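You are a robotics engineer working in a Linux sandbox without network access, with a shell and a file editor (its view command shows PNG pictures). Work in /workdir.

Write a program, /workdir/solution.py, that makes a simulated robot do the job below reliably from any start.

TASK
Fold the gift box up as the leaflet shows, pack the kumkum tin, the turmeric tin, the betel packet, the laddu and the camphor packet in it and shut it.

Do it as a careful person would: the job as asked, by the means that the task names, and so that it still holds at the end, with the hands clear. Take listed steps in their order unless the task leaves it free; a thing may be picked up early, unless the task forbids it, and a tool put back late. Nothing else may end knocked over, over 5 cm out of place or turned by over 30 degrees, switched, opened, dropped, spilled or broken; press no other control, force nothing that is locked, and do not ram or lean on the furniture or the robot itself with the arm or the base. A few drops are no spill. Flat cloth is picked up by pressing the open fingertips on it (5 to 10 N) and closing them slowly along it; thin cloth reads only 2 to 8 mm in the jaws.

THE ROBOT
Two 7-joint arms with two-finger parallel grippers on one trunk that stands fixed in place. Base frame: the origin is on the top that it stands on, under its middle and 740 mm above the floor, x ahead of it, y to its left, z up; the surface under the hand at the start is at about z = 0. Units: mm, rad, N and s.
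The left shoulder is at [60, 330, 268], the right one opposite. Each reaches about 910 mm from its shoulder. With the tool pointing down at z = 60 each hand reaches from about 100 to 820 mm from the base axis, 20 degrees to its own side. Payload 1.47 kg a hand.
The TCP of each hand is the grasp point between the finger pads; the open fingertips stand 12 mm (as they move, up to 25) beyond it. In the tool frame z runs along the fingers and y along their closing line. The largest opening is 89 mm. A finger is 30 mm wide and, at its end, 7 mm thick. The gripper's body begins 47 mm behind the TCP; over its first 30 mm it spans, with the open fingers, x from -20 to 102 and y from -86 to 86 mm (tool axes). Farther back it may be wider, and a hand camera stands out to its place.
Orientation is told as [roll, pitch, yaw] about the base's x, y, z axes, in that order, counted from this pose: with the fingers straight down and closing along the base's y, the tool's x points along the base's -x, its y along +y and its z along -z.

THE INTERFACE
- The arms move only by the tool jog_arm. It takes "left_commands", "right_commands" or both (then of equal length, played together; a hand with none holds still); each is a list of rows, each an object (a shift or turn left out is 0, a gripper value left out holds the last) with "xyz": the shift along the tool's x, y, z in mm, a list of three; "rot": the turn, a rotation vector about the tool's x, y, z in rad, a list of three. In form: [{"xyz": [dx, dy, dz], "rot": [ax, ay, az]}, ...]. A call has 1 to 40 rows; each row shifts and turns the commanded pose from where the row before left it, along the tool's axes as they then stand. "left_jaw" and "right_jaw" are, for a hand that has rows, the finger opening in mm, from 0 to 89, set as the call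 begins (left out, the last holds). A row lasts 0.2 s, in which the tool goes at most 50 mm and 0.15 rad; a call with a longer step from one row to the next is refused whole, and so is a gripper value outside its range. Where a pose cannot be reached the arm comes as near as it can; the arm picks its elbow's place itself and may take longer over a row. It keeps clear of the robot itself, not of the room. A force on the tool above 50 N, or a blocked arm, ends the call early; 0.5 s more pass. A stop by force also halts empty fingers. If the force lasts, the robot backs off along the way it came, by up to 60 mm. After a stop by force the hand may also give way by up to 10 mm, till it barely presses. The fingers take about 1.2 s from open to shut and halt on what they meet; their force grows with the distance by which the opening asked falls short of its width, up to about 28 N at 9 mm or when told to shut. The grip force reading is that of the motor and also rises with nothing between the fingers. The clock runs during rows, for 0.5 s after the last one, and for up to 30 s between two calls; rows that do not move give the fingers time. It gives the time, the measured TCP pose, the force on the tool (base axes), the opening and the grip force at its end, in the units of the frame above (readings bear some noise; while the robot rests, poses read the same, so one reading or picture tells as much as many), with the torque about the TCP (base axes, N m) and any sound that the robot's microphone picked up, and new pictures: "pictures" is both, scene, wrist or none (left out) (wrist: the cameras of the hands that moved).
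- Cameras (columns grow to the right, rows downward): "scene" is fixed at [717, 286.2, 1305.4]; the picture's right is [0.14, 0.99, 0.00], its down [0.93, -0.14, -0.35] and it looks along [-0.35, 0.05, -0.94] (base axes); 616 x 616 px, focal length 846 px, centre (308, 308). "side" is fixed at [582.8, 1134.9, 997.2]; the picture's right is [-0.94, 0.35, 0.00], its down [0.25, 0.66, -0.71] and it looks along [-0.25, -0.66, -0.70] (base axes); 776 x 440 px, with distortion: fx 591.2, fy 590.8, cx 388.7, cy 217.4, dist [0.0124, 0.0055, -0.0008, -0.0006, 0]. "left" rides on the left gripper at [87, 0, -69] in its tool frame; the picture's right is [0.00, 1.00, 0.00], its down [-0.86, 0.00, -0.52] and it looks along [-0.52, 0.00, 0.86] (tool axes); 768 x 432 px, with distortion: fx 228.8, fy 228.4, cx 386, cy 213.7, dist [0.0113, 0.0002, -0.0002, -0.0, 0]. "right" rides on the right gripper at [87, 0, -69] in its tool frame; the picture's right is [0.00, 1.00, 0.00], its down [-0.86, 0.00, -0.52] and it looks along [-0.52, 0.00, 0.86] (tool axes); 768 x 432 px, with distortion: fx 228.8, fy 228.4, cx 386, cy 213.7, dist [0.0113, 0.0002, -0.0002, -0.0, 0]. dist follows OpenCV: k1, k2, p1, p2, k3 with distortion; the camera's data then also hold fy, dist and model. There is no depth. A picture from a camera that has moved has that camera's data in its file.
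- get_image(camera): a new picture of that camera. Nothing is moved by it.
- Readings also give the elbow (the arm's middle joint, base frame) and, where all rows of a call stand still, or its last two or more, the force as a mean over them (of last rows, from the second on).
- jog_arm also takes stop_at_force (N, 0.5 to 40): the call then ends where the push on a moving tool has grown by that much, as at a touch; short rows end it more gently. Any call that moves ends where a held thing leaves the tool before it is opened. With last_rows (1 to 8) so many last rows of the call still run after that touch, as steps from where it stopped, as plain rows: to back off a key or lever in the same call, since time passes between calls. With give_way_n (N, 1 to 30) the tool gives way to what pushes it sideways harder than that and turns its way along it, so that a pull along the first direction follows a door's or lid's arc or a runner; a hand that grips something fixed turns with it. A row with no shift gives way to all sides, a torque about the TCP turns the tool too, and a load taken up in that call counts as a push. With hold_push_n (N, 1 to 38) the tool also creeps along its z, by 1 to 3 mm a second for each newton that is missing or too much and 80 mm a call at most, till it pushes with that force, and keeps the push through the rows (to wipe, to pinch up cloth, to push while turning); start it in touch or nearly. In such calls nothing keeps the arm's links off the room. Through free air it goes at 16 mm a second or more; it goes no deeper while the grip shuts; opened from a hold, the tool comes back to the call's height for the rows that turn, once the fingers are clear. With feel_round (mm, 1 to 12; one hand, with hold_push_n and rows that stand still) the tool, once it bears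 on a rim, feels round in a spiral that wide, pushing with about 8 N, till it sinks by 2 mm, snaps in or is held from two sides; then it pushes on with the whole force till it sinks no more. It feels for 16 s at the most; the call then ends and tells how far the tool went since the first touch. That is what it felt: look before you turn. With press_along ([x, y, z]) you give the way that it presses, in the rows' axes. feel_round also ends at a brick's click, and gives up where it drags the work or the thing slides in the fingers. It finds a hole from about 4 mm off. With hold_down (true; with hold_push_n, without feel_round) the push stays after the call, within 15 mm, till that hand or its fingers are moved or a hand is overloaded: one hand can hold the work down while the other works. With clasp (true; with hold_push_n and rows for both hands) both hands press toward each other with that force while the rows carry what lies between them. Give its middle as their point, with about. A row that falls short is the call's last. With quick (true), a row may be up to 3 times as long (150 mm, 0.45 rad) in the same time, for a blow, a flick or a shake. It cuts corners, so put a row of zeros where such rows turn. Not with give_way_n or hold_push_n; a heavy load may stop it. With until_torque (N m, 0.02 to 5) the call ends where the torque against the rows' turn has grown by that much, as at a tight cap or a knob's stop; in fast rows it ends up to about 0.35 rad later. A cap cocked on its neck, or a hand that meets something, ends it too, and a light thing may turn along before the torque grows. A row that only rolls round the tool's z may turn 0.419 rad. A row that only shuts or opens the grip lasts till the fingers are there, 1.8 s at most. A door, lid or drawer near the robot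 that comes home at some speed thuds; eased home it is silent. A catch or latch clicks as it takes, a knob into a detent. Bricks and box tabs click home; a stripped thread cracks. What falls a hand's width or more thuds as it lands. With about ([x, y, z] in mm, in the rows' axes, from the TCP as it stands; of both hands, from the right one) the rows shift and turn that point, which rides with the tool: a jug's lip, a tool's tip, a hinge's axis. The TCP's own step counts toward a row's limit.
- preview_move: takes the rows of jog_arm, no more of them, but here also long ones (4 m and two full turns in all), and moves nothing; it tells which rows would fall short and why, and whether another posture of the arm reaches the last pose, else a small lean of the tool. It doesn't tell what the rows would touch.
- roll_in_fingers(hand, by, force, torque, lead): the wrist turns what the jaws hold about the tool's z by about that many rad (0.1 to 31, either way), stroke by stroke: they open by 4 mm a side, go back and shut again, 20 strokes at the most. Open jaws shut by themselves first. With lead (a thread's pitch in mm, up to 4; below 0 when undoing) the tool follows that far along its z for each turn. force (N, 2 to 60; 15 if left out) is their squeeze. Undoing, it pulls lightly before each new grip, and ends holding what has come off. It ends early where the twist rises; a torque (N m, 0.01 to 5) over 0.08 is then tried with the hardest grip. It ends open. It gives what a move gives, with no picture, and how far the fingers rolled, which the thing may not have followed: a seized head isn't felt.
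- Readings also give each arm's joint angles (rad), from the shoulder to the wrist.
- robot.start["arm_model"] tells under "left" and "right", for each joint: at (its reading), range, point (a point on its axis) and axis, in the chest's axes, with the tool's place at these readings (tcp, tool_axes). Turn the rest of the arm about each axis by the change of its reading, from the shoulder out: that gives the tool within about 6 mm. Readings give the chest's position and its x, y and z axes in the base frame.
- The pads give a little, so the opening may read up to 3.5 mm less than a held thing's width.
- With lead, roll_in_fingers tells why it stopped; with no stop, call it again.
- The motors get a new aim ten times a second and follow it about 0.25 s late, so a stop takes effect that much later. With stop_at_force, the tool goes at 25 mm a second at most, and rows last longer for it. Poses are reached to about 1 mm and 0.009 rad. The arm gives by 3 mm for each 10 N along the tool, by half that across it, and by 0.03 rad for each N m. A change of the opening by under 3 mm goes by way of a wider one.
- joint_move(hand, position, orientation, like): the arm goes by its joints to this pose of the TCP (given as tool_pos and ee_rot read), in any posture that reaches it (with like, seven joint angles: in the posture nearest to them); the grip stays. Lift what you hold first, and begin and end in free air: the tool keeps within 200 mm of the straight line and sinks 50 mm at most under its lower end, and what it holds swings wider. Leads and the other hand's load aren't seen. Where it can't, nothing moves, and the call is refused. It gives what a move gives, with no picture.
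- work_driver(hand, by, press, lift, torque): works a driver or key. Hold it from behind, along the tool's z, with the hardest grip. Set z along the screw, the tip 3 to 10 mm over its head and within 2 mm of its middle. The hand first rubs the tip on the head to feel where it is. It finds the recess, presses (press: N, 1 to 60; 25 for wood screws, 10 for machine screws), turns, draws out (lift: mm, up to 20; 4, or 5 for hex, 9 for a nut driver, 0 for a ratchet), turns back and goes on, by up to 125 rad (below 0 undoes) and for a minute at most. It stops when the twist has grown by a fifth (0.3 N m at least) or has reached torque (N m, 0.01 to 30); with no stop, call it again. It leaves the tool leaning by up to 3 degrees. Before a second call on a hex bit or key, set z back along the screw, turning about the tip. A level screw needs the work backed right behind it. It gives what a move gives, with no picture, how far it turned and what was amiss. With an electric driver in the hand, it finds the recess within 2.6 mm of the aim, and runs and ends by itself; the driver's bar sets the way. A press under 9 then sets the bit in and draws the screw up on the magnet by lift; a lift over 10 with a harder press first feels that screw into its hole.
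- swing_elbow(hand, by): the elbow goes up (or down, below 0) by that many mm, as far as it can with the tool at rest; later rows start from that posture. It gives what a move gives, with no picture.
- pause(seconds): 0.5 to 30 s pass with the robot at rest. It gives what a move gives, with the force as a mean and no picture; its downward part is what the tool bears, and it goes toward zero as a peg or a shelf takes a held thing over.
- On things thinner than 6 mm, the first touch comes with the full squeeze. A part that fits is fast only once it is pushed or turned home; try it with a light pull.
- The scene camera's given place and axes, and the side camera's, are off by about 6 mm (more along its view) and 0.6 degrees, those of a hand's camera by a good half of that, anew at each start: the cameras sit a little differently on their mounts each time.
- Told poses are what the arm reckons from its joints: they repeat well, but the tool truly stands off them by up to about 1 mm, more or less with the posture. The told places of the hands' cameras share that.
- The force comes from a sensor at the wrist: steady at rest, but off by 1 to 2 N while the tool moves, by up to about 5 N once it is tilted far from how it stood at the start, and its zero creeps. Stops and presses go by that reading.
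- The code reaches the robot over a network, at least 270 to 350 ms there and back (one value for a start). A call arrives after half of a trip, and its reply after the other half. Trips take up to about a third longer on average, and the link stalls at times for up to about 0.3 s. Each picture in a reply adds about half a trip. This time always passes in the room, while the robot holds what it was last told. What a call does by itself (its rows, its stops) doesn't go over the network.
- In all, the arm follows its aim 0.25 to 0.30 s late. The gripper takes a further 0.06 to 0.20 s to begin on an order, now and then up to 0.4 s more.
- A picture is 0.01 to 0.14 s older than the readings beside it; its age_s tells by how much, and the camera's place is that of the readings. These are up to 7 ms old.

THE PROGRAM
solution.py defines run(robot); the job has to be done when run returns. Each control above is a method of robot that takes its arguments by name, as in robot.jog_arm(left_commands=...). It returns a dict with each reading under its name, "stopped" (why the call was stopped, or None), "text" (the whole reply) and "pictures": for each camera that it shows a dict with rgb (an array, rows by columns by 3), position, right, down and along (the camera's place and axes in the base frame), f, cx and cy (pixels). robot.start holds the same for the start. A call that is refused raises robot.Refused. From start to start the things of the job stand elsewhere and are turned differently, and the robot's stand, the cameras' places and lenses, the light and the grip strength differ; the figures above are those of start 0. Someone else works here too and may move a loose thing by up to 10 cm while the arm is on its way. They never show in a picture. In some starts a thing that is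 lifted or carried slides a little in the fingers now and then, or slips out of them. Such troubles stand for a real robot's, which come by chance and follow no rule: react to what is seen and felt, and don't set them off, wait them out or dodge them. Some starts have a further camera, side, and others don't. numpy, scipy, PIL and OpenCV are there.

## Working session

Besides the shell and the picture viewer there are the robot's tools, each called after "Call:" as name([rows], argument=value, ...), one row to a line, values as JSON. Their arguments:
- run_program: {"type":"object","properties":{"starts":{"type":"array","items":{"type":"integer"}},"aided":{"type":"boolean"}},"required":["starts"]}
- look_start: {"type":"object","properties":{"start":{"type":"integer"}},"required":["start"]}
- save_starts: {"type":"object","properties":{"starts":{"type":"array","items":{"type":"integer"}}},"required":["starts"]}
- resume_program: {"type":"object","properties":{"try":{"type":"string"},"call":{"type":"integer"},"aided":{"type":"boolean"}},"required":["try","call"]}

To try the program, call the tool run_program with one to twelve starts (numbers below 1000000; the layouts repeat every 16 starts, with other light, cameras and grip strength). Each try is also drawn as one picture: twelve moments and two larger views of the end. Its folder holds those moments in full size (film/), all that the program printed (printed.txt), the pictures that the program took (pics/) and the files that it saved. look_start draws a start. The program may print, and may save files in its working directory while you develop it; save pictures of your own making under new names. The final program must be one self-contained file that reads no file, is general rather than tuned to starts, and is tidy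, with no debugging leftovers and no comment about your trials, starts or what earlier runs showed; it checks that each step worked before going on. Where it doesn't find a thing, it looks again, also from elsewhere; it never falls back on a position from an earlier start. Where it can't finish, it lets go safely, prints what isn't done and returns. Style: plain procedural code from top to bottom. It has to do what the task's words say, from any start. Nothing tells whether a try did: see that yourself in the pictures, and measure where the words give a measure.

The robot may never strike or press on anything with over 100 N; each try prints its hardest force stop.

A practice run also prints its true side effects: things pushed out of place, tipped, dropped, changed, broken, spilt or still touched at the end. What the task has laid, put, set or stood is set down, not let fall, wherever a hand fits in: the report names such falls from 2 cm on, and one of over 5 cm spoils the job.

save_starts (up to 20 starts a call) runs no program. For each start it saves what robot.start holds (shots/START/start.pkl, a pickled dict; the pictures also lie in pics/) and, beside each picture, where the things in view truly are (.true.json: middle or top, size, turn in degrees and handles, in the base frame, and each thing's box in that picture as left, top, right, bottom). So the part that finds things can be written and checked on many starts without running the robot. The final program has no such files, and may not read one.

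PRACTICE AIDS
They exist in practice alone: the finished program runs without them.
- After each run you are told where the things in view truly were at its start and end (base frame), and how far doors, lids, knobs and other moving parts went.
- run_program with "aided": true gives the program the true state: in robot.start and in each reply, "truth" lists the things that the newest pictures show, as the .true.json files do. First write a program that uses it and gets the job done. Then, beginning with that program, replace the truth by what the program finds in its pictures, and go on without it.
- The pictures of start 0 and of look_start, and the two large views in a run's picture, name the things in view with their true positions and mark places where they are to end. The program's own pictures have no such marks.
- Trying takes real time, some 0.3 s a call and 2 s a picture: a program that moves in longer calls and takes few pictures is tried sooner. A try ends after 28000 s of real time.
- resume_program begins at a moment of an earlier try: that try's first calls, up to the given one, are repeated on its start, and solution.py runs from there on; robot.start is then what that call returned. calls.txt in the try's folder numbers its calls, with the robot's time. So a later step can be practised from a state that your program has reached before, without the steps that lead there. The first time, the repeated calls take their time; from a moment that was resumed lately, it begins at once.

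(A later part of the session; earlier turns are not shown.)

```bash
cd /workdir; wc -l src/*.py; cat dev2/build.sh; cat src/a_base.py src/c_arm.py src/d_move.py
```

```text
  158 src/a_base.py
  323 src/b_vision.py
  123 src/c_arm.py
  204 src/d_move.py
  153 src/e_plan.py
  124 src/f_look.py
  279 src/g_fold.py
  268 src/h_walls.py
  161 src/i_pack.py
   79 src/j_shut.py
   85 src/z_run.py
 1957 total
#!/bin/bash
# build.sh            -> final; build.sh dev [extra.py [state.pkl]] -> with hook
cd /workdir; cat src/*.py > solution.py
if [ "$1" = dev ]; then cat dev2/hook.py >> solution.py; fi
if [ -n "$3" ]; then python3 -c "import sys;print('STATE =',repr(open(sys.argv[1],'rb').read()))" $3 >> solution.py; fi
if [ -n "$2" ]; then cat $2 >> solution.py; fi
python3 -m py_compile solution.py && wc -l solution.py
"""Folds the mailer gift box, packs the five gifts into it and shuts it.

Lengths are in mm and angles in degrees. Poses are 4 x 4 matrices. The box frame has its origin
under the middle of the box floor, with y toward the lid and z up.
"""
from contextlib import suppress
from types import SimpleNamespace

import cv2
import numpy as np
from scipy.sparse import coo_matrix
from scipy.sparse.csgraph import dijkstra
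from scipy.spatial.transform import Rotation

HANDS = ("left", "right")
OTHER = {"left": "right", "right": "left"}
X, Y, Z = np.eye(3)

job = SimpleNamespace()  # the robot, its readings and all that has been seen so far


class Stuck(Exception):
    """A step could not be done."""


# ---------------------------------------------------------------- geometry

def sin(angle):
    return np.sin(np.radians(angle))


def cos(angle):
    return np.cos(np.radians(angle))


def wrap(angle):
    return (angle + 180) % 360 - 180


def unit(vector):
    return vector / (np.linalg.norm(vector, axis=-1, keepdims=True) + 1e-9)


def dot(a, b):
    return (a * b).sum(-1)


def heading(vector):
    return np.degrees(np.arctan2(vector[..., 1], vector[..., 0]))


def shift(vector):
    pose = np.eye(4)
    pose[:3, 3] = vector
    return pose


def turn(axis, angle, point=(0, 0, 0)):
    """The motion that turns by angle about the line through point along axis."""
    pose = np.eye(4)
    pose[:3, :3] = Rotation.from_rotvec(np.radians(angle) * unit(np.array(axis, float))).as_matrix()
    pose[:3, 3] = point - pose[:3, :3] @ point
    return pose


def placed(spots):
    """The poses of things that stand on the table at (x, y, yaw)."""
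    spots = np.asarray(spots, float)
    poses = np.tile(np.eye(4), spots.shape[:-1] + (1, 1))
    poses[..., 0, 0] = poses[..., 1, 1] = cos(spots[..., 2])
    poses[..., 1, 0] = sin(spots[..., 2])
    poses[..., 0, 1] = -poses[..., 1, 0]
    poses[..., :2, 3] = spots[..., :2]
    return poses


def carried(poses, points):
    """Points (n x 3) of a thing's own frame, taken to each of its poses."""
    return np.asarray(points, float) @ np.swapaxes(poses[..., :3, :3], -1, -2) + poses[..., None, :3, 3]


def lattice(*ranges):
    return np.stack(np.meshgrid(*ranges, indexing="ij"), -1).reshape(-1, len(ranges)).astype(float)


def rectangle(x0, x1, y0, y1):
    return [(x0, y0), (x1, y0), (x1, y1), (x0, y1)]


def mirrored(half):
    """The outline that a right half makes with its mirror image."""
    return list(half) + [(-x, y) for x, y in half[::-1]]


def rim(outline, spacing, z=0):
    """Points along an outline, and the direction of the outline at each."""
    corners = np.array([(x, y, z) for x, y in outline], float)
    points, directions = [], []
    for a, b in zip(corners, np.roll(corners, -1, 0)):
        count = int(np.linalg.norm(b - a) / spacing + 0.5)
        points += [a + (b - a) * (k + 0.5) / count for k in range(count)]
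        directions += [unit(b - a)] * count
    return np.array(points), np.array(directions)


# ---------------------------------------------------------------- the things

SIDE_X, WALL_Y, WALL_H, CARD = 101.6, 64.0, 51.4, 3.0
LID_Y, FLAP_Y, END_Y, WING_X = 115.0, 233.0, 275.0, 97.0

# Each panel of the blank: its parent, a point of its hinge, the way it points from there, its outline.
PANELS = {
    "floor": (None, None, None, rectangle(-SIDE_X, SIDE_X, -WALL_Y, WALL_Y)),
    "front": ("floor", (0, -WALL_Y), (0, -1), rectangle(-100, 100, -115, -WALL_Y)),
    "top": ("front", (0, -115), (0, -1), rectangle(-99, 99, -122, -115)),
    "inner": ("top", (0, -122), (0, -1), rectangle(-97, 97, -171, -122)),
    "back": ("floor", (0, WALL_Y), (0, 1), rectangle(-100, 100, WALL_Y, LID_Y)),
    "lid": ("back", (0, LID_Y), (0, 1), rectangle(-WING_X, WING_X, LID_Y, FLAP_Y)),
    "flap": ("lid", (0, FLAP_Y), (0, 1), mirrored([(91, FLAP_Y), (81, END_Y)])),
}
for s in (1, -1):
    PANELS["side", s] = ("floor", (s * SIDE_X, 0), (s, 0), rectangle(s * SIDE_X, s * 153, -61, 61))
    PANELS["wing", s] = ("lid", (s * WING_X, 0), (s, 0), [(s * x, y) for x, y in (
        (WING_X, 118), (115, 128), (130, 146), (140, 170), (140, 209), (WING_X, 226))])
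    for t in (1, -1):
        PANELS["ear", s, t] = (("side", s), (0, t * 61), (0, t), [(s * x, t * y) for x, y in (
            (104, 61), (151, 61), (151, 100), (143, 118), (104, 118))])
HINGES = list(PANELS)[1:]
RIMS = {name: rim(panel[3], 10, CARD / 2) for name, panel in PANELS.items()}

BOARD = rectangle(-80, 80, -120, 120)
BOARD_TOP = 9.0
LEAFLET_WIDTH, LEAFLET_DEPTH, LEAFLET_HEIGHT, LEAFLET_TILT = 420.0, 193.0, 265.0, 30.0

# The gifts in the order of packing: size, grip force (N), and the x and the front edge of the place in the box.
GIFTS = {
    "kumkum tin": ((37, 37, 20), 14, (-54, 9)),
    "turmeric tin": ((37, 37, 20), 14, (54, 9)),
    "betel packet": ((48, 34, 20), 12, (-36, -41)),
    "laddu": ((37, 37, 30), 4, (0, 9)),
    "camphor packet": ((46, 32, 20), 12, (36, -41)),
}


def panel_poses(folds):
    """Where each panel is in the box frame when the hinges stand at these angles."""
    poses = {"floor": np.eye(4)}
    for name in HINGES:
        parent, (x, y), (dx, dy), _ = PANELS[name]
        poses[name] = poses[parent] @ turn((dy, -dx, 0), folds[name], (x, y, CARD / 2))
    return poses


def panel_corners(folds):
    return [carried(pose, [(x, y, CARD / 2) for x, y in PANELS[name][3]])
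            for name, pose in panel_poses(folds).items()]


# ---------------------------------------------------------------- the arms and the room

BASE = {"left": np.array([60.0, 330.0, 0.0]), "right": np.array([60.0, -330.0, 0.0])}
SIGN = {"left": 1, "right": -1}
SHOULDER_Z, UPPER_ARM, FOREARM, WRIST_OFFSET, HAND_LENGTH = 268.0, 297.7, 351.2, 76.0, 247.0
UPPER_ARM_BEND, FOREARM_BEND = 10.16, 12.75

# Balls that cover a hand (tool frame) and then its arm, from the wrist to the shoulder.
HAND_BALLS = np.array([(0, 0, 8), (0, 42, -55), (0, -42, -55), (82, 0, -72), (0, 0, -110), (0, 0, -180), (0, 0, -247)])
RADII = np.array([16, 32, 32, 25, 46, 46, 50, 48, 48, 58, 60, 56, 66])
ELBOW_HOUSING = 80  # how far it stands out to the arm's outer side
TABLE_LENGTH = 1210  # from the brown side table to the wall


def fingertip(opening):
    """How far the fingertips stand beyond the TCP; they swing out as the jaws shut."""
    return np.sqrt(55 ** 2 - (opening / 2 - 8.9) ** 2) - 29.8


def aim(tip, facing, opening=0, lean=0, toward=(0, 0), flank=0):
    """The TCP's pose with the middle of the fingertips at tip and the camera on the facing side.

    The hand leans toward a side. With flank, the point that far to that side of the middle is at tip instead.
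    """
    toward, facing = unit(np.array([*toward, 0.0])), np.array([*facing, 0.0])
    along = unit(-cos(lean) * Z - sin(lean) * toward)
    facing = unit(facing - along * (facing @ along))
    pose = shift(tip - fingertip(opening) * along - flank * (cos(lean) * toward - sin(lean) * Z))
    pose[:3, :3] = np.stack([facing, np.cross(along, facing), along], 1)
    return pose


def posture(hand, poses):
    """The elbow-up joint angles for TCP poses, the wrist's distance from the shoulder, and the arm's balls."""
    facing, along = poses[..., :3, 0], poses[..., :3, 2]
    shoulder = BASE[hand] + SHOULDER_Z * Z
    knuckle = poses[..., :3, 3] - HAND_LENGTH * along - shoulder
    offset = roll_axis = unit(knuckle * (1, 1, 0))
    for _ in range(5):
        offset = unit(offset + unit(roll_axis - dot(roll_axis, along)[..., None] * along))
        wrist = knuckle - WRIST_OFFSET * offset
        outward, span = unit(wrist * (1, 1, 0)), np.linalg.norm(wrist, axis=-1)
        rise = np.arcsin(wrist[..., 2] / span)
        upper = np.degrees(rise + np.arccos(np.clip((UPPER_ARM ** 2 + span ** 2 - FOREARM ** 2) / (2 * UPPER_ARM * span), -1, 1)))
        fore = np.degrees(rise - np.arccos(np.clip((FOREARM ** 2 + span ** 2 - UPPER_ARM ** 2) / (2 * FOREARM * span), -1, 1)))
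        roll_axis = outward * cos(fore - FOREARM_BEND)[..., None] + Z * sin(fore - FOREARM_BEND)[..., None]

    def angle(a, b, axis):
        return np.degrees(np.arctan2(dot(np.cross(a, b), axis), dot(a, b)))

    lift = 90 - upper - UPPER_ARM_BEND
    joints = np.stack([
        -SIGN[hand] * heading(outward), lift, 0 * lift, 90 - fore + FOREARM_BEND - lift,
        SIGN[hand] * angle(np.cross(Z, outward), np.cross(offset, along), -roll_axis),
        np.degrees(np.arctan2(dot(roll_axis, offset), dot(roll_axis, along))),
        SIGN[hand] * angle(offset, facing, -along)], -1)
    elbow = UPPER_ARM * (outward * cos(upper)[..., None] + Z * sin(upper)[..., None])
    aside = SIGN[hand] * np.cross(Z, outward)
    # During rows the elbow sways aside to ease the wrist: most when it is behind the shoulder or the forearm is rolled far.
    forearm_roll, hand_roll, lift = joints[..., 4:5], joints[..., 6:], joints[..., 1:2]
    sway = (forearm_roll - hand_roll) * sin(lift) * np.where(lift < 0, -1.1, 0.5)
    sway += np.interp(forearm_roll, (-120, -70, 70, 120), (-110, 0, 0, 110))
    housing, elbow = elbow + (ELBOW_HOUSING + np.maximum(sway, 0)) * aside, elbow + np.minimum(sway, 0) * aside
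    arm = shoulder + np.stack([wrist, wrist - 170 * roll_axis, housing, elbow, elbow / 2, 0 * elbow], -2)
    return joints, span, np.concatenate([carried(poses, HAND_BALLS), arm], -2)


def note_board(spot):
    job.board, job.board_rim = placed(spot), carried(placed(spot), rim(BOARD, 25)[0])


def map_room(pictures, leaflet, board, box):
    """Notes the obstacles, where the table surely is, and where walls may be.

    The table spans all that stands on it. Walls may run behind the leaflet and along the table's ends,
    but only some way beyond the robot and the things of the job. The side table tells where one of them is.
    """
    note_board(board)
    sheet = rim(rectangle(-LEAFLET_WIDTH / 2, LEAFLET_WIDTH / 2, -LEAFLET_DEPTH / 2, LEAFLET_DEPTH / 2), 25)[0]
    job.leaflet, job.leaflet_rim = placed(leaflet), carried(placed(leaflet), sheet)
    blank = carried(placed(box), rim(rectangle(-90, 90, -140, 240), 25)[0])
    bearings = find_room_bearing(pictures[0], leaflet) + np.array([0, 90, 180, 270])
    job.room_axes = np.stack([cos(bearings), sin(bearings), 0 * bearings])
    extents = [(np.array(points) @ job.room_axes).max(0) for points in (job.leaflet_rim, job.board_rim, blank, list(BASE.values()))]
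    job.table = np.max(np.array(extents) + [[0], [0], [0], [30]], 0)
    job.walls = np.max(np.array(extents) + [[40] * 4, [200] * 4, [200] * 4, [200, 185, 230, 2000]], 0)
    if (seam := find_seam(pictures)) is not None:
        job.table[0], job.walls[0] = max(job.table[0], seam + TABLE_LENGTH - 60), max(job.table[0] + 60, seam + TABLE_LENGTH)


def on_table(points):
    """How far inside the table the outermost of the points lies."""
    return (job.table - points @ job.room_axes).min((-1, -2))


def margins(hand, joints, span, balls):
    """The arm's room in each posture, in mm: to the limits of its joints, to the robot, to the leaflet and to the walls."""
    limits = [640 - span, span - 145, 3 * (172 - np.abs(joints[..., 6])), 3 * (160 - np.abs(joints[..., 4])),
              3 * (165 - joints[..., 5]), 3 * (150 - np.abs(joints[..., 0])),
              np.maximum(3 * np.minimum(115 - np.abs(joints[..., 4]), joints[..., 5] - 7), 0)]
    own = np.linalg.norm(balls[..., :6, :2] - BASE[hand][:2], axis=-1) - RADII[:6] - 86
    other = np.linalg.norm(balls[..., :2] - BASE[OTHER[hand]][:2], axis=-1) - 75
    shoulder = np.linalg.norm(balls - BASE[OTHER[hand]] - SHOULDER_Z * Z, axis=-1) - 112
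    pole = np.linalg.norm(balls[..., :2], axis=-1) - 62
    u, v, z = np.moveaxis((balls - job.leaflet[:3, 3]) @ job.leaflet[:3, :3], -1, 0)
    ahead = -(v + LEAFLET_DEPTH / 2) * cos(LEAFLET_TILT) + z * sin(LEAFLET_TILT)
    sheet = np.max([np.abs(u) - LEAFLET_WIDTH / 2, ahead, z - LEAFLET_HEIGHT], 0)
    walls = (job.walls - balls @ job.room_axes).min(-1)
    robot = np.minimum(own.min(-1), (np.min([other, shoulder, pole], 0) - RADII).min(-1))
    return np.array([np.min(limits, 0), robot, (sheet - RADII).min(-1), (walls - RADII).min(-1)])


def leeway(hand, poses):
    return margins(hand, *posture(hand, poses)).min(0)


def gap_between(balls, other_balls, skip=0):
    """The least gap between two arms; the first skip balls of the one are not held against those of the other."""
    gaps = np.linalg.norm(balls[..., :, None, :] - other_balls[..., None, :, :], axis=-1) - RADII[:, None] - RADII
    gaps[..., :skip, :skip] = np.inf
    return gaps.min((-1, -2))


# ---------------------------------------------------------------- moving the hands

UPRIGHT = np.diag([-1.0, 1.0, -1.0])
STILL = {"xyz": [0, 0, 0]}
PARKING_HEIGHT = 330


def note(reply):
    job.readings.update(reply)
    job.clicks += sum(line.count("click") for line in reply["text"].splitlines() if "heard" in line)


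def reading(hand, what):
    return np.array(job.readings[f"{hand}_{what}"], float)


def measured(hand):
    pose = shift(reading(hand, "tool_pos"))
    pose[:3, :3] = Rotation.from_euler("xyz", reading(hand, "ee_rot")).as_matrix() @ UPRIGHT
    return pose


def difference(start, end):
    """The shift and the rotation vector (rad) from one pose to another, in the first one's axes."""
    step = np.linalg.inv(start) @ end
    return step[:3, 3], Rotation.from_matrix(step[:3, :3]).as_rotvec()


def subdivided(start, poses, pace):
    """The poses with so many between them that no row is longer than pace."""
    path = [start]
    for end in poses:
        start = path[-1]
        offset, rotation = difference(start, end)
        count = int(max(np.linalg.norm(offset) / pace, np.linalg.norm(rotation) / 0.148)) + 1
        path += [start @ shift(offset * k / count) @ turn(rotation, np.degrees(np.linalg.norm(rotation)) * k / count)
                 for k in range(1, count + 1)]
    return path[1:]


def nearest(path, pose):
    return np.argmin([np.abs((other - pose)[:3] * (100, 100, 100, 1)).sum() for other in path])


def jog(hand, poses, jaw=None, pace=45, rest=0, holding=False, **options):
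    """Moves a hand through poses and lets it rest for some rows. With holding, a slip is a failure."""
    path = subdivided(job.aims[hand], poses, pace)
    path += (path[-1:] or [job.aims[hand]]) * rest
    if jaw is not None:
        options[f"{hand}_jaw"] = float(np.clip(jaw, 0, 89))
    reply = None
    while path:
        part, path = path[:40], path[40:]
        steps = [difference(a, b) for a, b in zip([job.aims[hand]] + part, part)]
        options[f"{hand}_commands"] = [{"xyz": offset.tolist(), "rot": rotation.tolist()} for offset, rotation in steps]
        reply = job.robot.jog_arm(**options)
        note(reply)
        here, stop, force = measured(hand), reply["stopped"], np.linalg.norm(reading(hand, "contact_force"))
        lag, twist = map(np.linalg.norm, difference(here, part[-1]))
        short = "out of reach" in reply["text"] and (lag > 7 + 0.8 * force or twist > 0.2)
        drifted = force < 2 and (lag > 2.5 or twist > 0.03)
        job.aims[hand] = here if stop or short or drifted else part[-1]
        if not stop and not short:
            continue
        if stop and "as much as was asked" in stop:
            break
        if holding or not stop or "held thing left" not in stop:
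            raise Stuck(f"the {hand} hand stopped short: {stop or 'out of reach'}")
        path = subdivided(here, part[nearest(part, here) + 1:] + path, pace)
    return reply


def work(hand, poses, **options):
    """Jogs through poses that are given in the box frame."""
    return jog(hand, [placed(job.spot) @ pose for pose in poses], **options)


def in_box(hand):
    """The hand's measured pose in the box frame."""
    return np.linalg.inv(placed(job.spot)) @ measured(hand)


def aim_in_box(hand):
    return np.linalg.inv(placed(job.spot)) @ job.aims[hand]


def touch_down(hand, depth, force=3):
    """Lowers the hand slowly till it touches something, and tells whether it did."""
    return bool(jog(hand, [shift(-depth * Z) @ job.aims[hand]], pace=1.2, stop_at_force=force)["stopped"])


def raised(pose, height):
    """The pose lifted, if need be, till the whole hand is above this height."""
    lowest = (carried(pose, HAND_BALLS)[:, 2] - RADII[:len(HAND_BALLS)]).min()
    return shift(Z * max(height - lowest, 0)) @ pose


def rise(hand, jaw=None, height=None):
    """Takes the hand straight up, by default well above the box."""
    pose = raised(job.aims[hand], height or travel_height())
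    if jaw is not None or pose[2, 3] > job.aims[hand][2, 3] + 1:
        jog(hand, [pose], jaw=jaw)


def travel_height():
    return 60 + max(50, *(panel[:, 2].max() for panel in panel_corners(job.folds)))


def polar(hand, pose):
    """A pose as the arm takes it: the wrist's radius, bearing and height, the hand's tilt, and its roll."""
    along = pose[:3, 2]
    tilt = unit(np.cross(-Z, along)) * np.degrees(np.arccos(min(-along[2], 1)))
    wrist = pose[:3, 3] - HAND_LENGTH * along - BASE[hand]
    roll = heading(turn(tilt, -np.linalg.norm(tilt))[:3, :3] @ pose[:3, 0]) - heading(wrist)
    return np.array([np.hypot(*wrist[:2]), heading(wrist), wrist[2], *tilt[:2], wrap(roll)])


def unpolar(hand, values):
    radius, bearing, height, *tilt, roll = values
    pose = turn((*tilt, 0), np.hypot(*tilt)) @ turn(Z, bearing + roll) @ turn(X, 180)
    return shift(BASE[hand] + (radius * cos(bearing), radius * sin(bearing), height)) @ pose @ shift(HAND_LENGTH * Z)


def sweep(hand, start, end, count=12):
    """The poses that the hand goes through when the arm swings from one pose to another."""
    return np.array([unpolar(hand, values) for values in np.linspace(polar(hand, start), polar(hand, end), count + 1)[1:]])


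def swing(hand, pose):
    """Takes the hand to a pose by the arm's joints, elbow up; where that is refused, by rows."""
    start = job.aims[hand]
    for end in sweep(hand, start, pose, int(abs(polar(hand, pose)[1] - polar(hand, start)[1]) / 75) + 1):
        try:
            reply = job.robot.joint_move(
                hand=hand, position=end[:3, 3].tolist(), like=np.radians(posture(hand, end)[0]).tolist(),
                orientation=Rotation.from_matrix(end[:3, :3] @ UPRIGHT).as_euler("xyz").tolist())
        except job.robot.Refused:
            jog(hand, sweep(hand, job.aims[hand], end))
            continue
        note(reply)
        job.aims[hand] = measured(hand) if reply["stopped"] else end
        if reply["stopped"]:
            raise Stuck(f"the {hand} arm stopped on its way: {reply['stopped']}")


def passage(hand, end, lowest, heed_other=True):
    """The poses to swing by on the way to a pose, going higher or nearer where needed, and all poses passed."""
    start = raised(job.aims[hand], lowest)
    other = posture(OTHER[hand], job.aims[OTHER[hand]])[2]
    best = (-np.inf,)
    for height, radius in ((0, 0), (0, 330), (220, 0), (220, 330), (330, 0), (330, 330), (400, 300)):
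        stops = [start, raised(start, height), raised(end, height), end]
        if radius:
            middle = (polar(hand, stops[1]) + polar(hand, stops[2])) / 2
            stops.insert(2, unpolar(hand, (radius, *middle[1:])))
        stops = [b for a, b in zip(stops, stops[1:]) if not np.allclose(a, b, atol=0.01)]
        path = np.concatenate([[start], *(sweep(hand, a, b) for a, b in zip([start] + stops, stops))])
        joints, span, balls = posture(hand, path)
        room = np.vstack([margins(hand, joints, span, balls), gap_between(balls, other) * heed_other]).T
        run = np.linalg.norm(np.diff(balls, axis=0, prepend=balls[:1]), axis=-1).max(1, keepdims=True).cumsum(0)
        wanted = np.minimum(np.minimum(room[0] + run / 6, room[-1] + (run[-1] - run) / 6), (8, 12, 55, 15, 20 * heed_other))
        lack = np.minimum((room - wanted).min(0) + 3, 0).sum()
        best = max(best, (lack, stops, path), key=lambda option: option[0])
        if lack == 0:
            break
    return best[1:]


def travel(hand, pose, jaw=None):
    """Takes the hand up and over to the place above a pose."""
    rise(hand, jaw)
    for stop in passage(hand, raised(pose, travel_height()), travel_height())[0]:
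        swing(hand, stop)


def parking_place(hand, poses):
    """Where a hand is out of the way of the other one at these poses: where it is, unless it is low or near them."""
    roll = np.clip(polar(hand, job.aims[hand])[5], -45, 45)
    places = np.array([job.aims[hand]] + [unpolar(hand, (radius, bearing * SIGN[hand], PARKING_HEIGHT + HAND_LENGTH + up, 0, 0, roll))
                                          for radius, up in ((250, 0), (330, 0), (180, 230), (250, 230)) for bearing in range(-30, 121, 15)])
    gaps = gap_between(posture(hand, places)[2][:, None], posture(OTHER[hand], poses)[2]).min(1)
    if gaps[0] > 70 and places[0, 2, 3] > PARKING_HEIGHT - 40:
        return places[0]
    effort = np.linalg.norm(places[:, :3, 3] - places[0, :3, 3], axis=1)
    merit = np.interp(gaps, (-100, 25, 160), (-1200, 75, 480)) + 10 * np.minimum(leeway(hand, places), 35) - 0.3 * effort - 0.5 * places[:, 2, 3]
    return places[1 + merit[1:].argmax()]


def make_room(hand, poses):
    """Parks the other hand clear of where this one is about to go; if this one bars its way, it steps aside first."""
    idle = OTHER[hand]
    for first in (True, False):
        way_in = passage(hand, raised(poses[0], travel_height()), travel_height(), heed_other=False)[1]
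        place = parking_place(idle, np.concatenate([way_in[::2], poses]))
        way_out = passage(idle, place, travel_height())[1]
        gaps = gap_between(posture(idle, way_out)[2], posture(hand, job.aims[hand])[2])
        if not first or gaps.min() > min(gaps[0] - 3, 25):
            break
        travel(hand, parking_place(hand, way_out))
    if gap_between(posture(idle, place)[2], posture(hand, poses)[2]).min() < -15:
        raise Stuck(f"the {idle} arm cannot get out of the way")
    travel(idle, place)
```

```bash
cd /workdir; cat src/e_plan.py src/z_run.py
```

```text
# ---------------------------------------------------------------- where the box can be worked on

BOTH = (1, -1)
ENOUGH, ROOMY, TOO_TIGHT = 10, 35, -25  # leeways
CELL = np.array([15, 15, 7.5])
SETBACK = 12  # the leeway that a way loses each time it fails
REGRIP, CARRY_HEIGHT = 500, 260  # a new grip is worth 500 mm of sliding
POSTS, POST_RADII = np.array([*BASE.values(), (0, 0, 0)]), np.array([65, 65, 55])
OVER_GIFTS = 55  # from this height on, the lid may hang over the board
PRESSING_SPAN = 270  # an arm that is folded tighter than this cannot draw along under pressure
FLOOR_RESTS = rectangle(-70, 70, -55, 70)


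def way(hand, poses, other_poses=None, rests=(), lifts=None, dislike=0, **choices):
    """One way to do a step.

    It has the hand's key poses in the box frame, the other hand's at the same moments, points that need table
    under them, and the area (x0, x1, y0, y1) in which card is lifted.
    """
    keys = {hand: np.array(poses)}
    if other_poses is not None:
        keys[OTHER[hand]] = np.array(other_poses)
    name = (hand, keys[hand][0].tobytes(), len(poses))
    return SimpleNamespace(hand=hand, keys=keys, rests=[(x, y, 0) for x, y in [*FLOOR_RESTS, *rests]], lifts=lifts,
                           name=name, dislike=dislike + SETBACK * job.setbacks.count(name), **choices)


def way_leeway(choice, spots):
    """The least room that a way has, with the box at each of the spots."""
    boxes = placed(spots)
    least = on_table(carried(boxes, choice.rests)) + 30
    if choice.lifts:
        posts = carried(np.linalg.inv(boxes), POSTS)[..., :2]
        gaps = np.linalg.norm(posts - np.clip(posts, choice.lifts[::2], choice.lifts[1::2]), axis=-1) - POST_RADII
        least = np.minimum(least, 2 * gaps.min(1) + ENOUGH)
    rolls = {hand: np.zeros(len(spots)) for hand in choice.keys}
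    paths = {hand: np.array([raised(keys[0], travel_height()), *keys]) for hand, keys in choice.keys.items()}
    for k in range(len(paths[choice.hand])):
        live = np.flatnonzero(least > -60)
        rooms, arms = [least[live]], []
        for hand, keys in paths.items():
            joints, span, balls = posture(hand, boxes[live] @ keys[k])
            rooms += [*margins(hand, joints, span, balls), above_board(balls) + ENOUGH]
            if k and keys[k, :3, 0] @ keys[k - 1, :3, 0] > 0.25:  # the wrist cannot roll through the end of its range
                rooms.append(np.where(np.abs(joints[:, 6] - rolls[hand][live]) > 180, -60, np.inf))
            rolls[hand][live] = joints[:, 6]
            arms.append(balls)
        if len(arms) == 2:
            rooms.append(gap_between(*arms, skip=len(HAND_BALLS)))
        least[live] = np.min(rooms, 0)
    return least - choice.dislike


def above_board(balls):
    """The gap between an arm and the board with what stands on it."""
    return ((np.abs(carried(np.linalg.inv(job.board), balls)) - (72, 112, 35)).max(-1) - RADII).min(-1)


def best_way(ways):
    """The way that suits the box's spot best, the one nearer to where the hands are if there is room, and its leeway."""
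    rooms = np.array([way_leeway(choice, job.spot[None])[0] for choice in ways])
    effort = [np.abs(polar(choice.hand, placed(job.spot) @ choice.keys[choice.hand][0])
                     - polar(choice.hand, job.aims[choice.hand])) @ (1, 5, 1, 1, 1, 1) / 100 + choice.dislike for choice in ways]
    best = np.argmax(np.minimum(rooms, ROOMY) - effort)
    return ways[best], rooms[best]


def box_gaps(spots):
    """At each spot: the box's gap to what would stop it, to the board, and from its flat parts to the robot's posts."""
    poses = placed(spots)

    def gaps(panels, points):
        mask = np.zeros((500, 500), np.uint8)
        for panel in filter(len, panels):
            cv2.fillPoly(mask, [np.int32(panel[:, :2] / 2 + 250.5)], 1)
        shape = 2 * (cv2.distanceTransform(1 - mask, cv2.DIST_L2, 5) - cv2.distanceTransform(mask, cv2.DIST_L2, 5))
        return sample(shape, (points[:, :2] - poses[:, None, :2, 3]) @ poses[:, :2, :2] / 2 + 250, 300.0)

    panels = panel_corners(job.folds)
    standing = panels[:1] + [panel for panel in panels if panel[:, 2].max() > 15]
    rims = [carried(pose, RIMS[name][0]) for name, pose in panel_poses(job.folds).items()]
    low = [points[points[:, 2] < OVER_GIFTS] for points in rims]
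    firm = np.minimum(gaps(panels, job.leaflet_rim).min(1), (gaps(standing, POSTS) - POST_RADII).min(1))
    return firm, gaps(low, job.board_rim).min(1), (gaps(panels, POSTS) - POST_RADII).min(1)


def open_cells(lift, turning):
    """A grid of spots about the box's own: the spots it can pass, their places in the grid, and the box's gaps there."""
    first, last = np.int32(((40, -850) - job.spot[:2]) / CELL[:2]), np.int32(((820, 850) - job.spot[:2]) / CELL[:2])
    cells = lattice(*[range(min(a, 0), max(b, 0) + 1) for a, b in zip(first, last)], np.arange(360 / CELL[2] if turning else 1))
    spots = job.spot + cells * CELL
    support = on_table(carried(placed(spots), [(x, y, 0) for x, y in FLOOR_RESTS]))
    cells, spots = [values[support >= min(-10, *support[~cells.any(1)] - 1)] for values in (cells, spots)]
    firm, board, posts = box_gaps(spots)
    firm = np.minimum(firm, posts) if lift else firm
    here = ~cells.any(1)
    off_board = board >= min(6, *board[here] - 2)
    keep = (firm >= min(6, *firm[here] - 2)) & (off_board | (lift > 0))
    return spots[keep], np.int32(cells[keep]), off_board[keep], np.minimum(firm, board)[keep], posts[keep]


def plan_move(ways, later, grips, lift):
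    """Plans moves to a spot that suits one of the ways and, if it can, the later steps too.

    Gives the first move's grip, the spots that it passes, and the leeway at the end of all moves.
    The graph has a layer of spots for the box at rest and one for each grip.
    """
    spots, cells, off_board, gap, posts = open_cells(lift, grips[0].turns)
    count, start = len(spots), np.flatnonzero(~cells.any(1))[0]
    cells = cells - cells.min(0) + (1, 1, 0)
    grid = np.full((*(cells.max(0)[:2] + 2), round(360 / CELL[2])), -1)
    grid[tuple(cells.T)] = np.arange(count)
    toll = 1 + np.clip(25 - gap, 0, 25) / 4 + np.clip(10 - posts, 0, 30) / 10
    steps = [(1, 0, 0), (0, 1, 0), (1, 1, 0), (1, -1, 0), (0, 0, 1), (1, 0, 1), (-1, 0, 1), (0, 1, 1), (0, -1, 1)]
    edges = []
    for layer, grip in enumerate(grips, 1):
        pose = grip.keys[grip.hand][-1]
        room = np.min([leeway(grip.hand, shift(Z * z) @ placed(spots) @ pose) for z in {0, lift}], 0)
        if grip.at == "floor":
            room = np.minimum(room, posture(grip.hand, placed(spots) @ pose)[1] - PRESSING_SPAN)
        usable, cost = np.append(room > 5, False), toll + np.clip(25 - room, 0, 25) / 8
        ends = np.flatnonzero(usable[:-1] & off_board)
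        room_above = np.minimum(room[ends], leeway(grip.hand, placed(spots[ends]) @ raised(pose, travel_height())))
        edges.append((ends, layer * count + ends, REGRIP / 2 + 20 * grip.dislike + 15 * np.clip(20 - room_above, 0, 60)))
        for step in steps if grip.turns else steps[:4]:
            beside = grid[tuple(((cells + step) % grid.shape).T)]
            pairs = np.flatnonzero(usable[:-1] & usable[beside])
            edges.append((layer * count + pairs, layer * count + beside[pairs], CELL[0] * np.linalg.norm(step) * cost[pairs]))
    tails, heads, lengths = map(np.concatenate, zip(*edges))
    graph = coo_matrix((lengths, (tails, heads)), ((len(grips) + 1) * count,) * 2).tocsr()
    effort, before = dijkstra(graph, directed=False, indices=start, return_predecessors=True)

    goals = np.argsort(effort[:count])[:np.isfinite(effort[:count]).sum()]
    goals = np.concatenate([goals[:2000], goals[2000::len(goals) // 5000 + 1]])
    room = np.max([way_leeway(choice, spots[goals]) for choice in ways], 0)
    score = effort[goals] + np.maximum(np.array([ENOUGH, ENOUGH + 10, ROOMY]) - room[:, None], 0) @ (120, 60, 15) + 150 * (toll[goals] - 1)
    shortlist = np.argsort(score)[:3000]
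    for step in later:
        later_room = np.max([way_leeway(choice, spots[goals[shortlist]]) for choice in step], 0)
        score[shortlist] += 25 * np.clip(ENOUGH + 15 - later_room, 0, 85)
    best = shortlist[score[shortlist].argmin()]
    nodes = [goals[best]]
    while nodes[-1] != start:
        nodes.append(before[nodes[-1]])
    if len(nodes) == 1:
        return None, None, room[best]
    layers, route = np.divmod(nodes[-2::-1], count)
    route = spots[route[:np.argmin(layers)]]
    route[:, 2] = np.unwrap(route[:, 2], period=360)
    route[1:-1] = (route[:-2] + route[1:-1] + route[2:]) / 3
    return grips[layers[0] - 1], route, room[best]


# ---------------------------------------------------------------- the job

MOST_SETBACKS = 16


def next_step():
    """By what has been seen: the step that is due, its ways, the ways of the steps to come, and the hinges it turns."""
    folds = job.folds
    flat = [s for s in BOTH if folds["side", s] < HALF_UP]
    low = [s for s in BOTH if s not in flat and ("side", s) not in job.settled]
    ears = [name for name in HINGES if name[0] == "ear" and name not in job.settled]
    wings = [s for s in BOTH if ("wing", s) not in job.settled]
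    if low:
        return crease_side, crease_ways(low), [lift_ways([s]) for s in flat] + [front_ways()], SIDE_DOUBT
    if flat:
        return lift_side, lift_ways(flat), [crease_ways([s]) for s in flat] + [front_ways()] * (len(flat) == 1), SIDE_DOUBT
    if ears:
        return fold_ear, ear_ways(ears), [ear_ways([ear]) for ear in ears] + [front_ways()], dict.fromkeys(ears, (0, 30, 83))
    if folds["front"] < 16:
        return tip_forward, tip_forward_ways(), [front_ways()], {"front": range(0, 41, 4)}
    if "front" not in job.settled:
        return fold_front, front_ways(), [], FRONT_DOUBT
    if folds["back"] < 9:
        return tip_back, tip_back_ways(), [wing_ways([s]) for s in wings], {"back": range(0, 31, 3)}
    if wings:
        return fold_wing, wing_ways(wings), [wing_ways([s]) for s in wings] + [flap_ways()], LID_DOUBT | {("wing", s): (0, 45, 97) for s in wings}
    if folds["flap"] < 35:
        return fold_flap, flap_ways(), [shut_ways()], FLAP_DOUBT
    if waiting := [gift for gift in GIFTS if gift not in job.packed]:
        if waiting[0] not in job.gifts:
            seek(waiting[0])
        ways = [pack_ways(gift) for gift in waiting if gift in job.gifts]
        return pack_gift, ways[0], ways[1:] + [shut_ways()], {}
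    if not lid_is_down():
        return shut_lid, shut_ways(), [], SHUT_DOUBT
    return press_lid, press_ways(), [], SHUT_DOUBT


def free_hands():
    """Opens what the hands hold and lifts them: straight up, or else away from each other, or else into an easy posture."""
    for hand in sorted(HANDS, key=lambda hand: -measured(hand)[2, 3]):
        pose, width = measured(hand), reading(hand, "grip_width")
        radius, bearing, *_, roll = polar(hand, pose)
        away = shift(100 * unit((pose - measured(OTHER[hand]))[:3, 3] * (1, 1, 0))) @ pose
        easy = unpolar(hand, (np.clip(radius, 280, 550), bearing, HAND_LENGTH, 0, 0, np.clip(roll, -150, 150)))
        job.aims[hand] = pose
        for end in (pose, away, easy):
            with suppress(Stuck):
                jog(hand, [], jaw=width + 25 if width > 0.5 else 0, rest=2)
                jog(hand, [raised(end, travel_height())])
                break


def do_steps():
    """Does one step after another. After a failure it frees the hands, looks how things stand and goes on from there."""
    doubt, upset = {}, False
    while "lid" not in job.settled:
        try:
            if upset:
                take_stock(doubt)
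            job.way, upset = None, False
            action, ways, later, doubt = next_step()
            action(prepare(ways, later))
        except Stuck as trouble:
            free_hands()
            job.setbacks.append(job.way and job.way.name)
            if len(job.setbacks) > MOST_SETBACKS:
                raise
            print(f"Trying again, as {trouble}.")
            job.gifts, upset = {gift: job.gifts[gift] for gift in job.packed}, True


def run(robot):
    job.robot, job.readings = robot, dict(robot.start)
    job.aims = {hand: measured(hand) for hand in HANDS}
    job.mounts, job.mount_weight, job.untried_cameras = np.zeros(len(MOUNT_SPREAD)), np.diag(MOUNT_SPREAD ** -2.0), set(HANDS)
    job.spot, job.folds, job.settled = None, dict.fromkeys(HINGES, 0.0), {}
    job.gifts, job.packed, job.way, job.setbacks, job.clicks = {}, [], None, [], 0
    try:
        survey()
        do_steps()
    except Stuck as trouble:
        undone = ["fold the box"] * int(job.folds["flap"] < 35) + [f"pack the {gift}" for gift in GIFTS if gift not in job.packed]
        print(f"Gave up, as {trouble}. Not done: {', '.join(undone + ['shut the lid'])}.")
```

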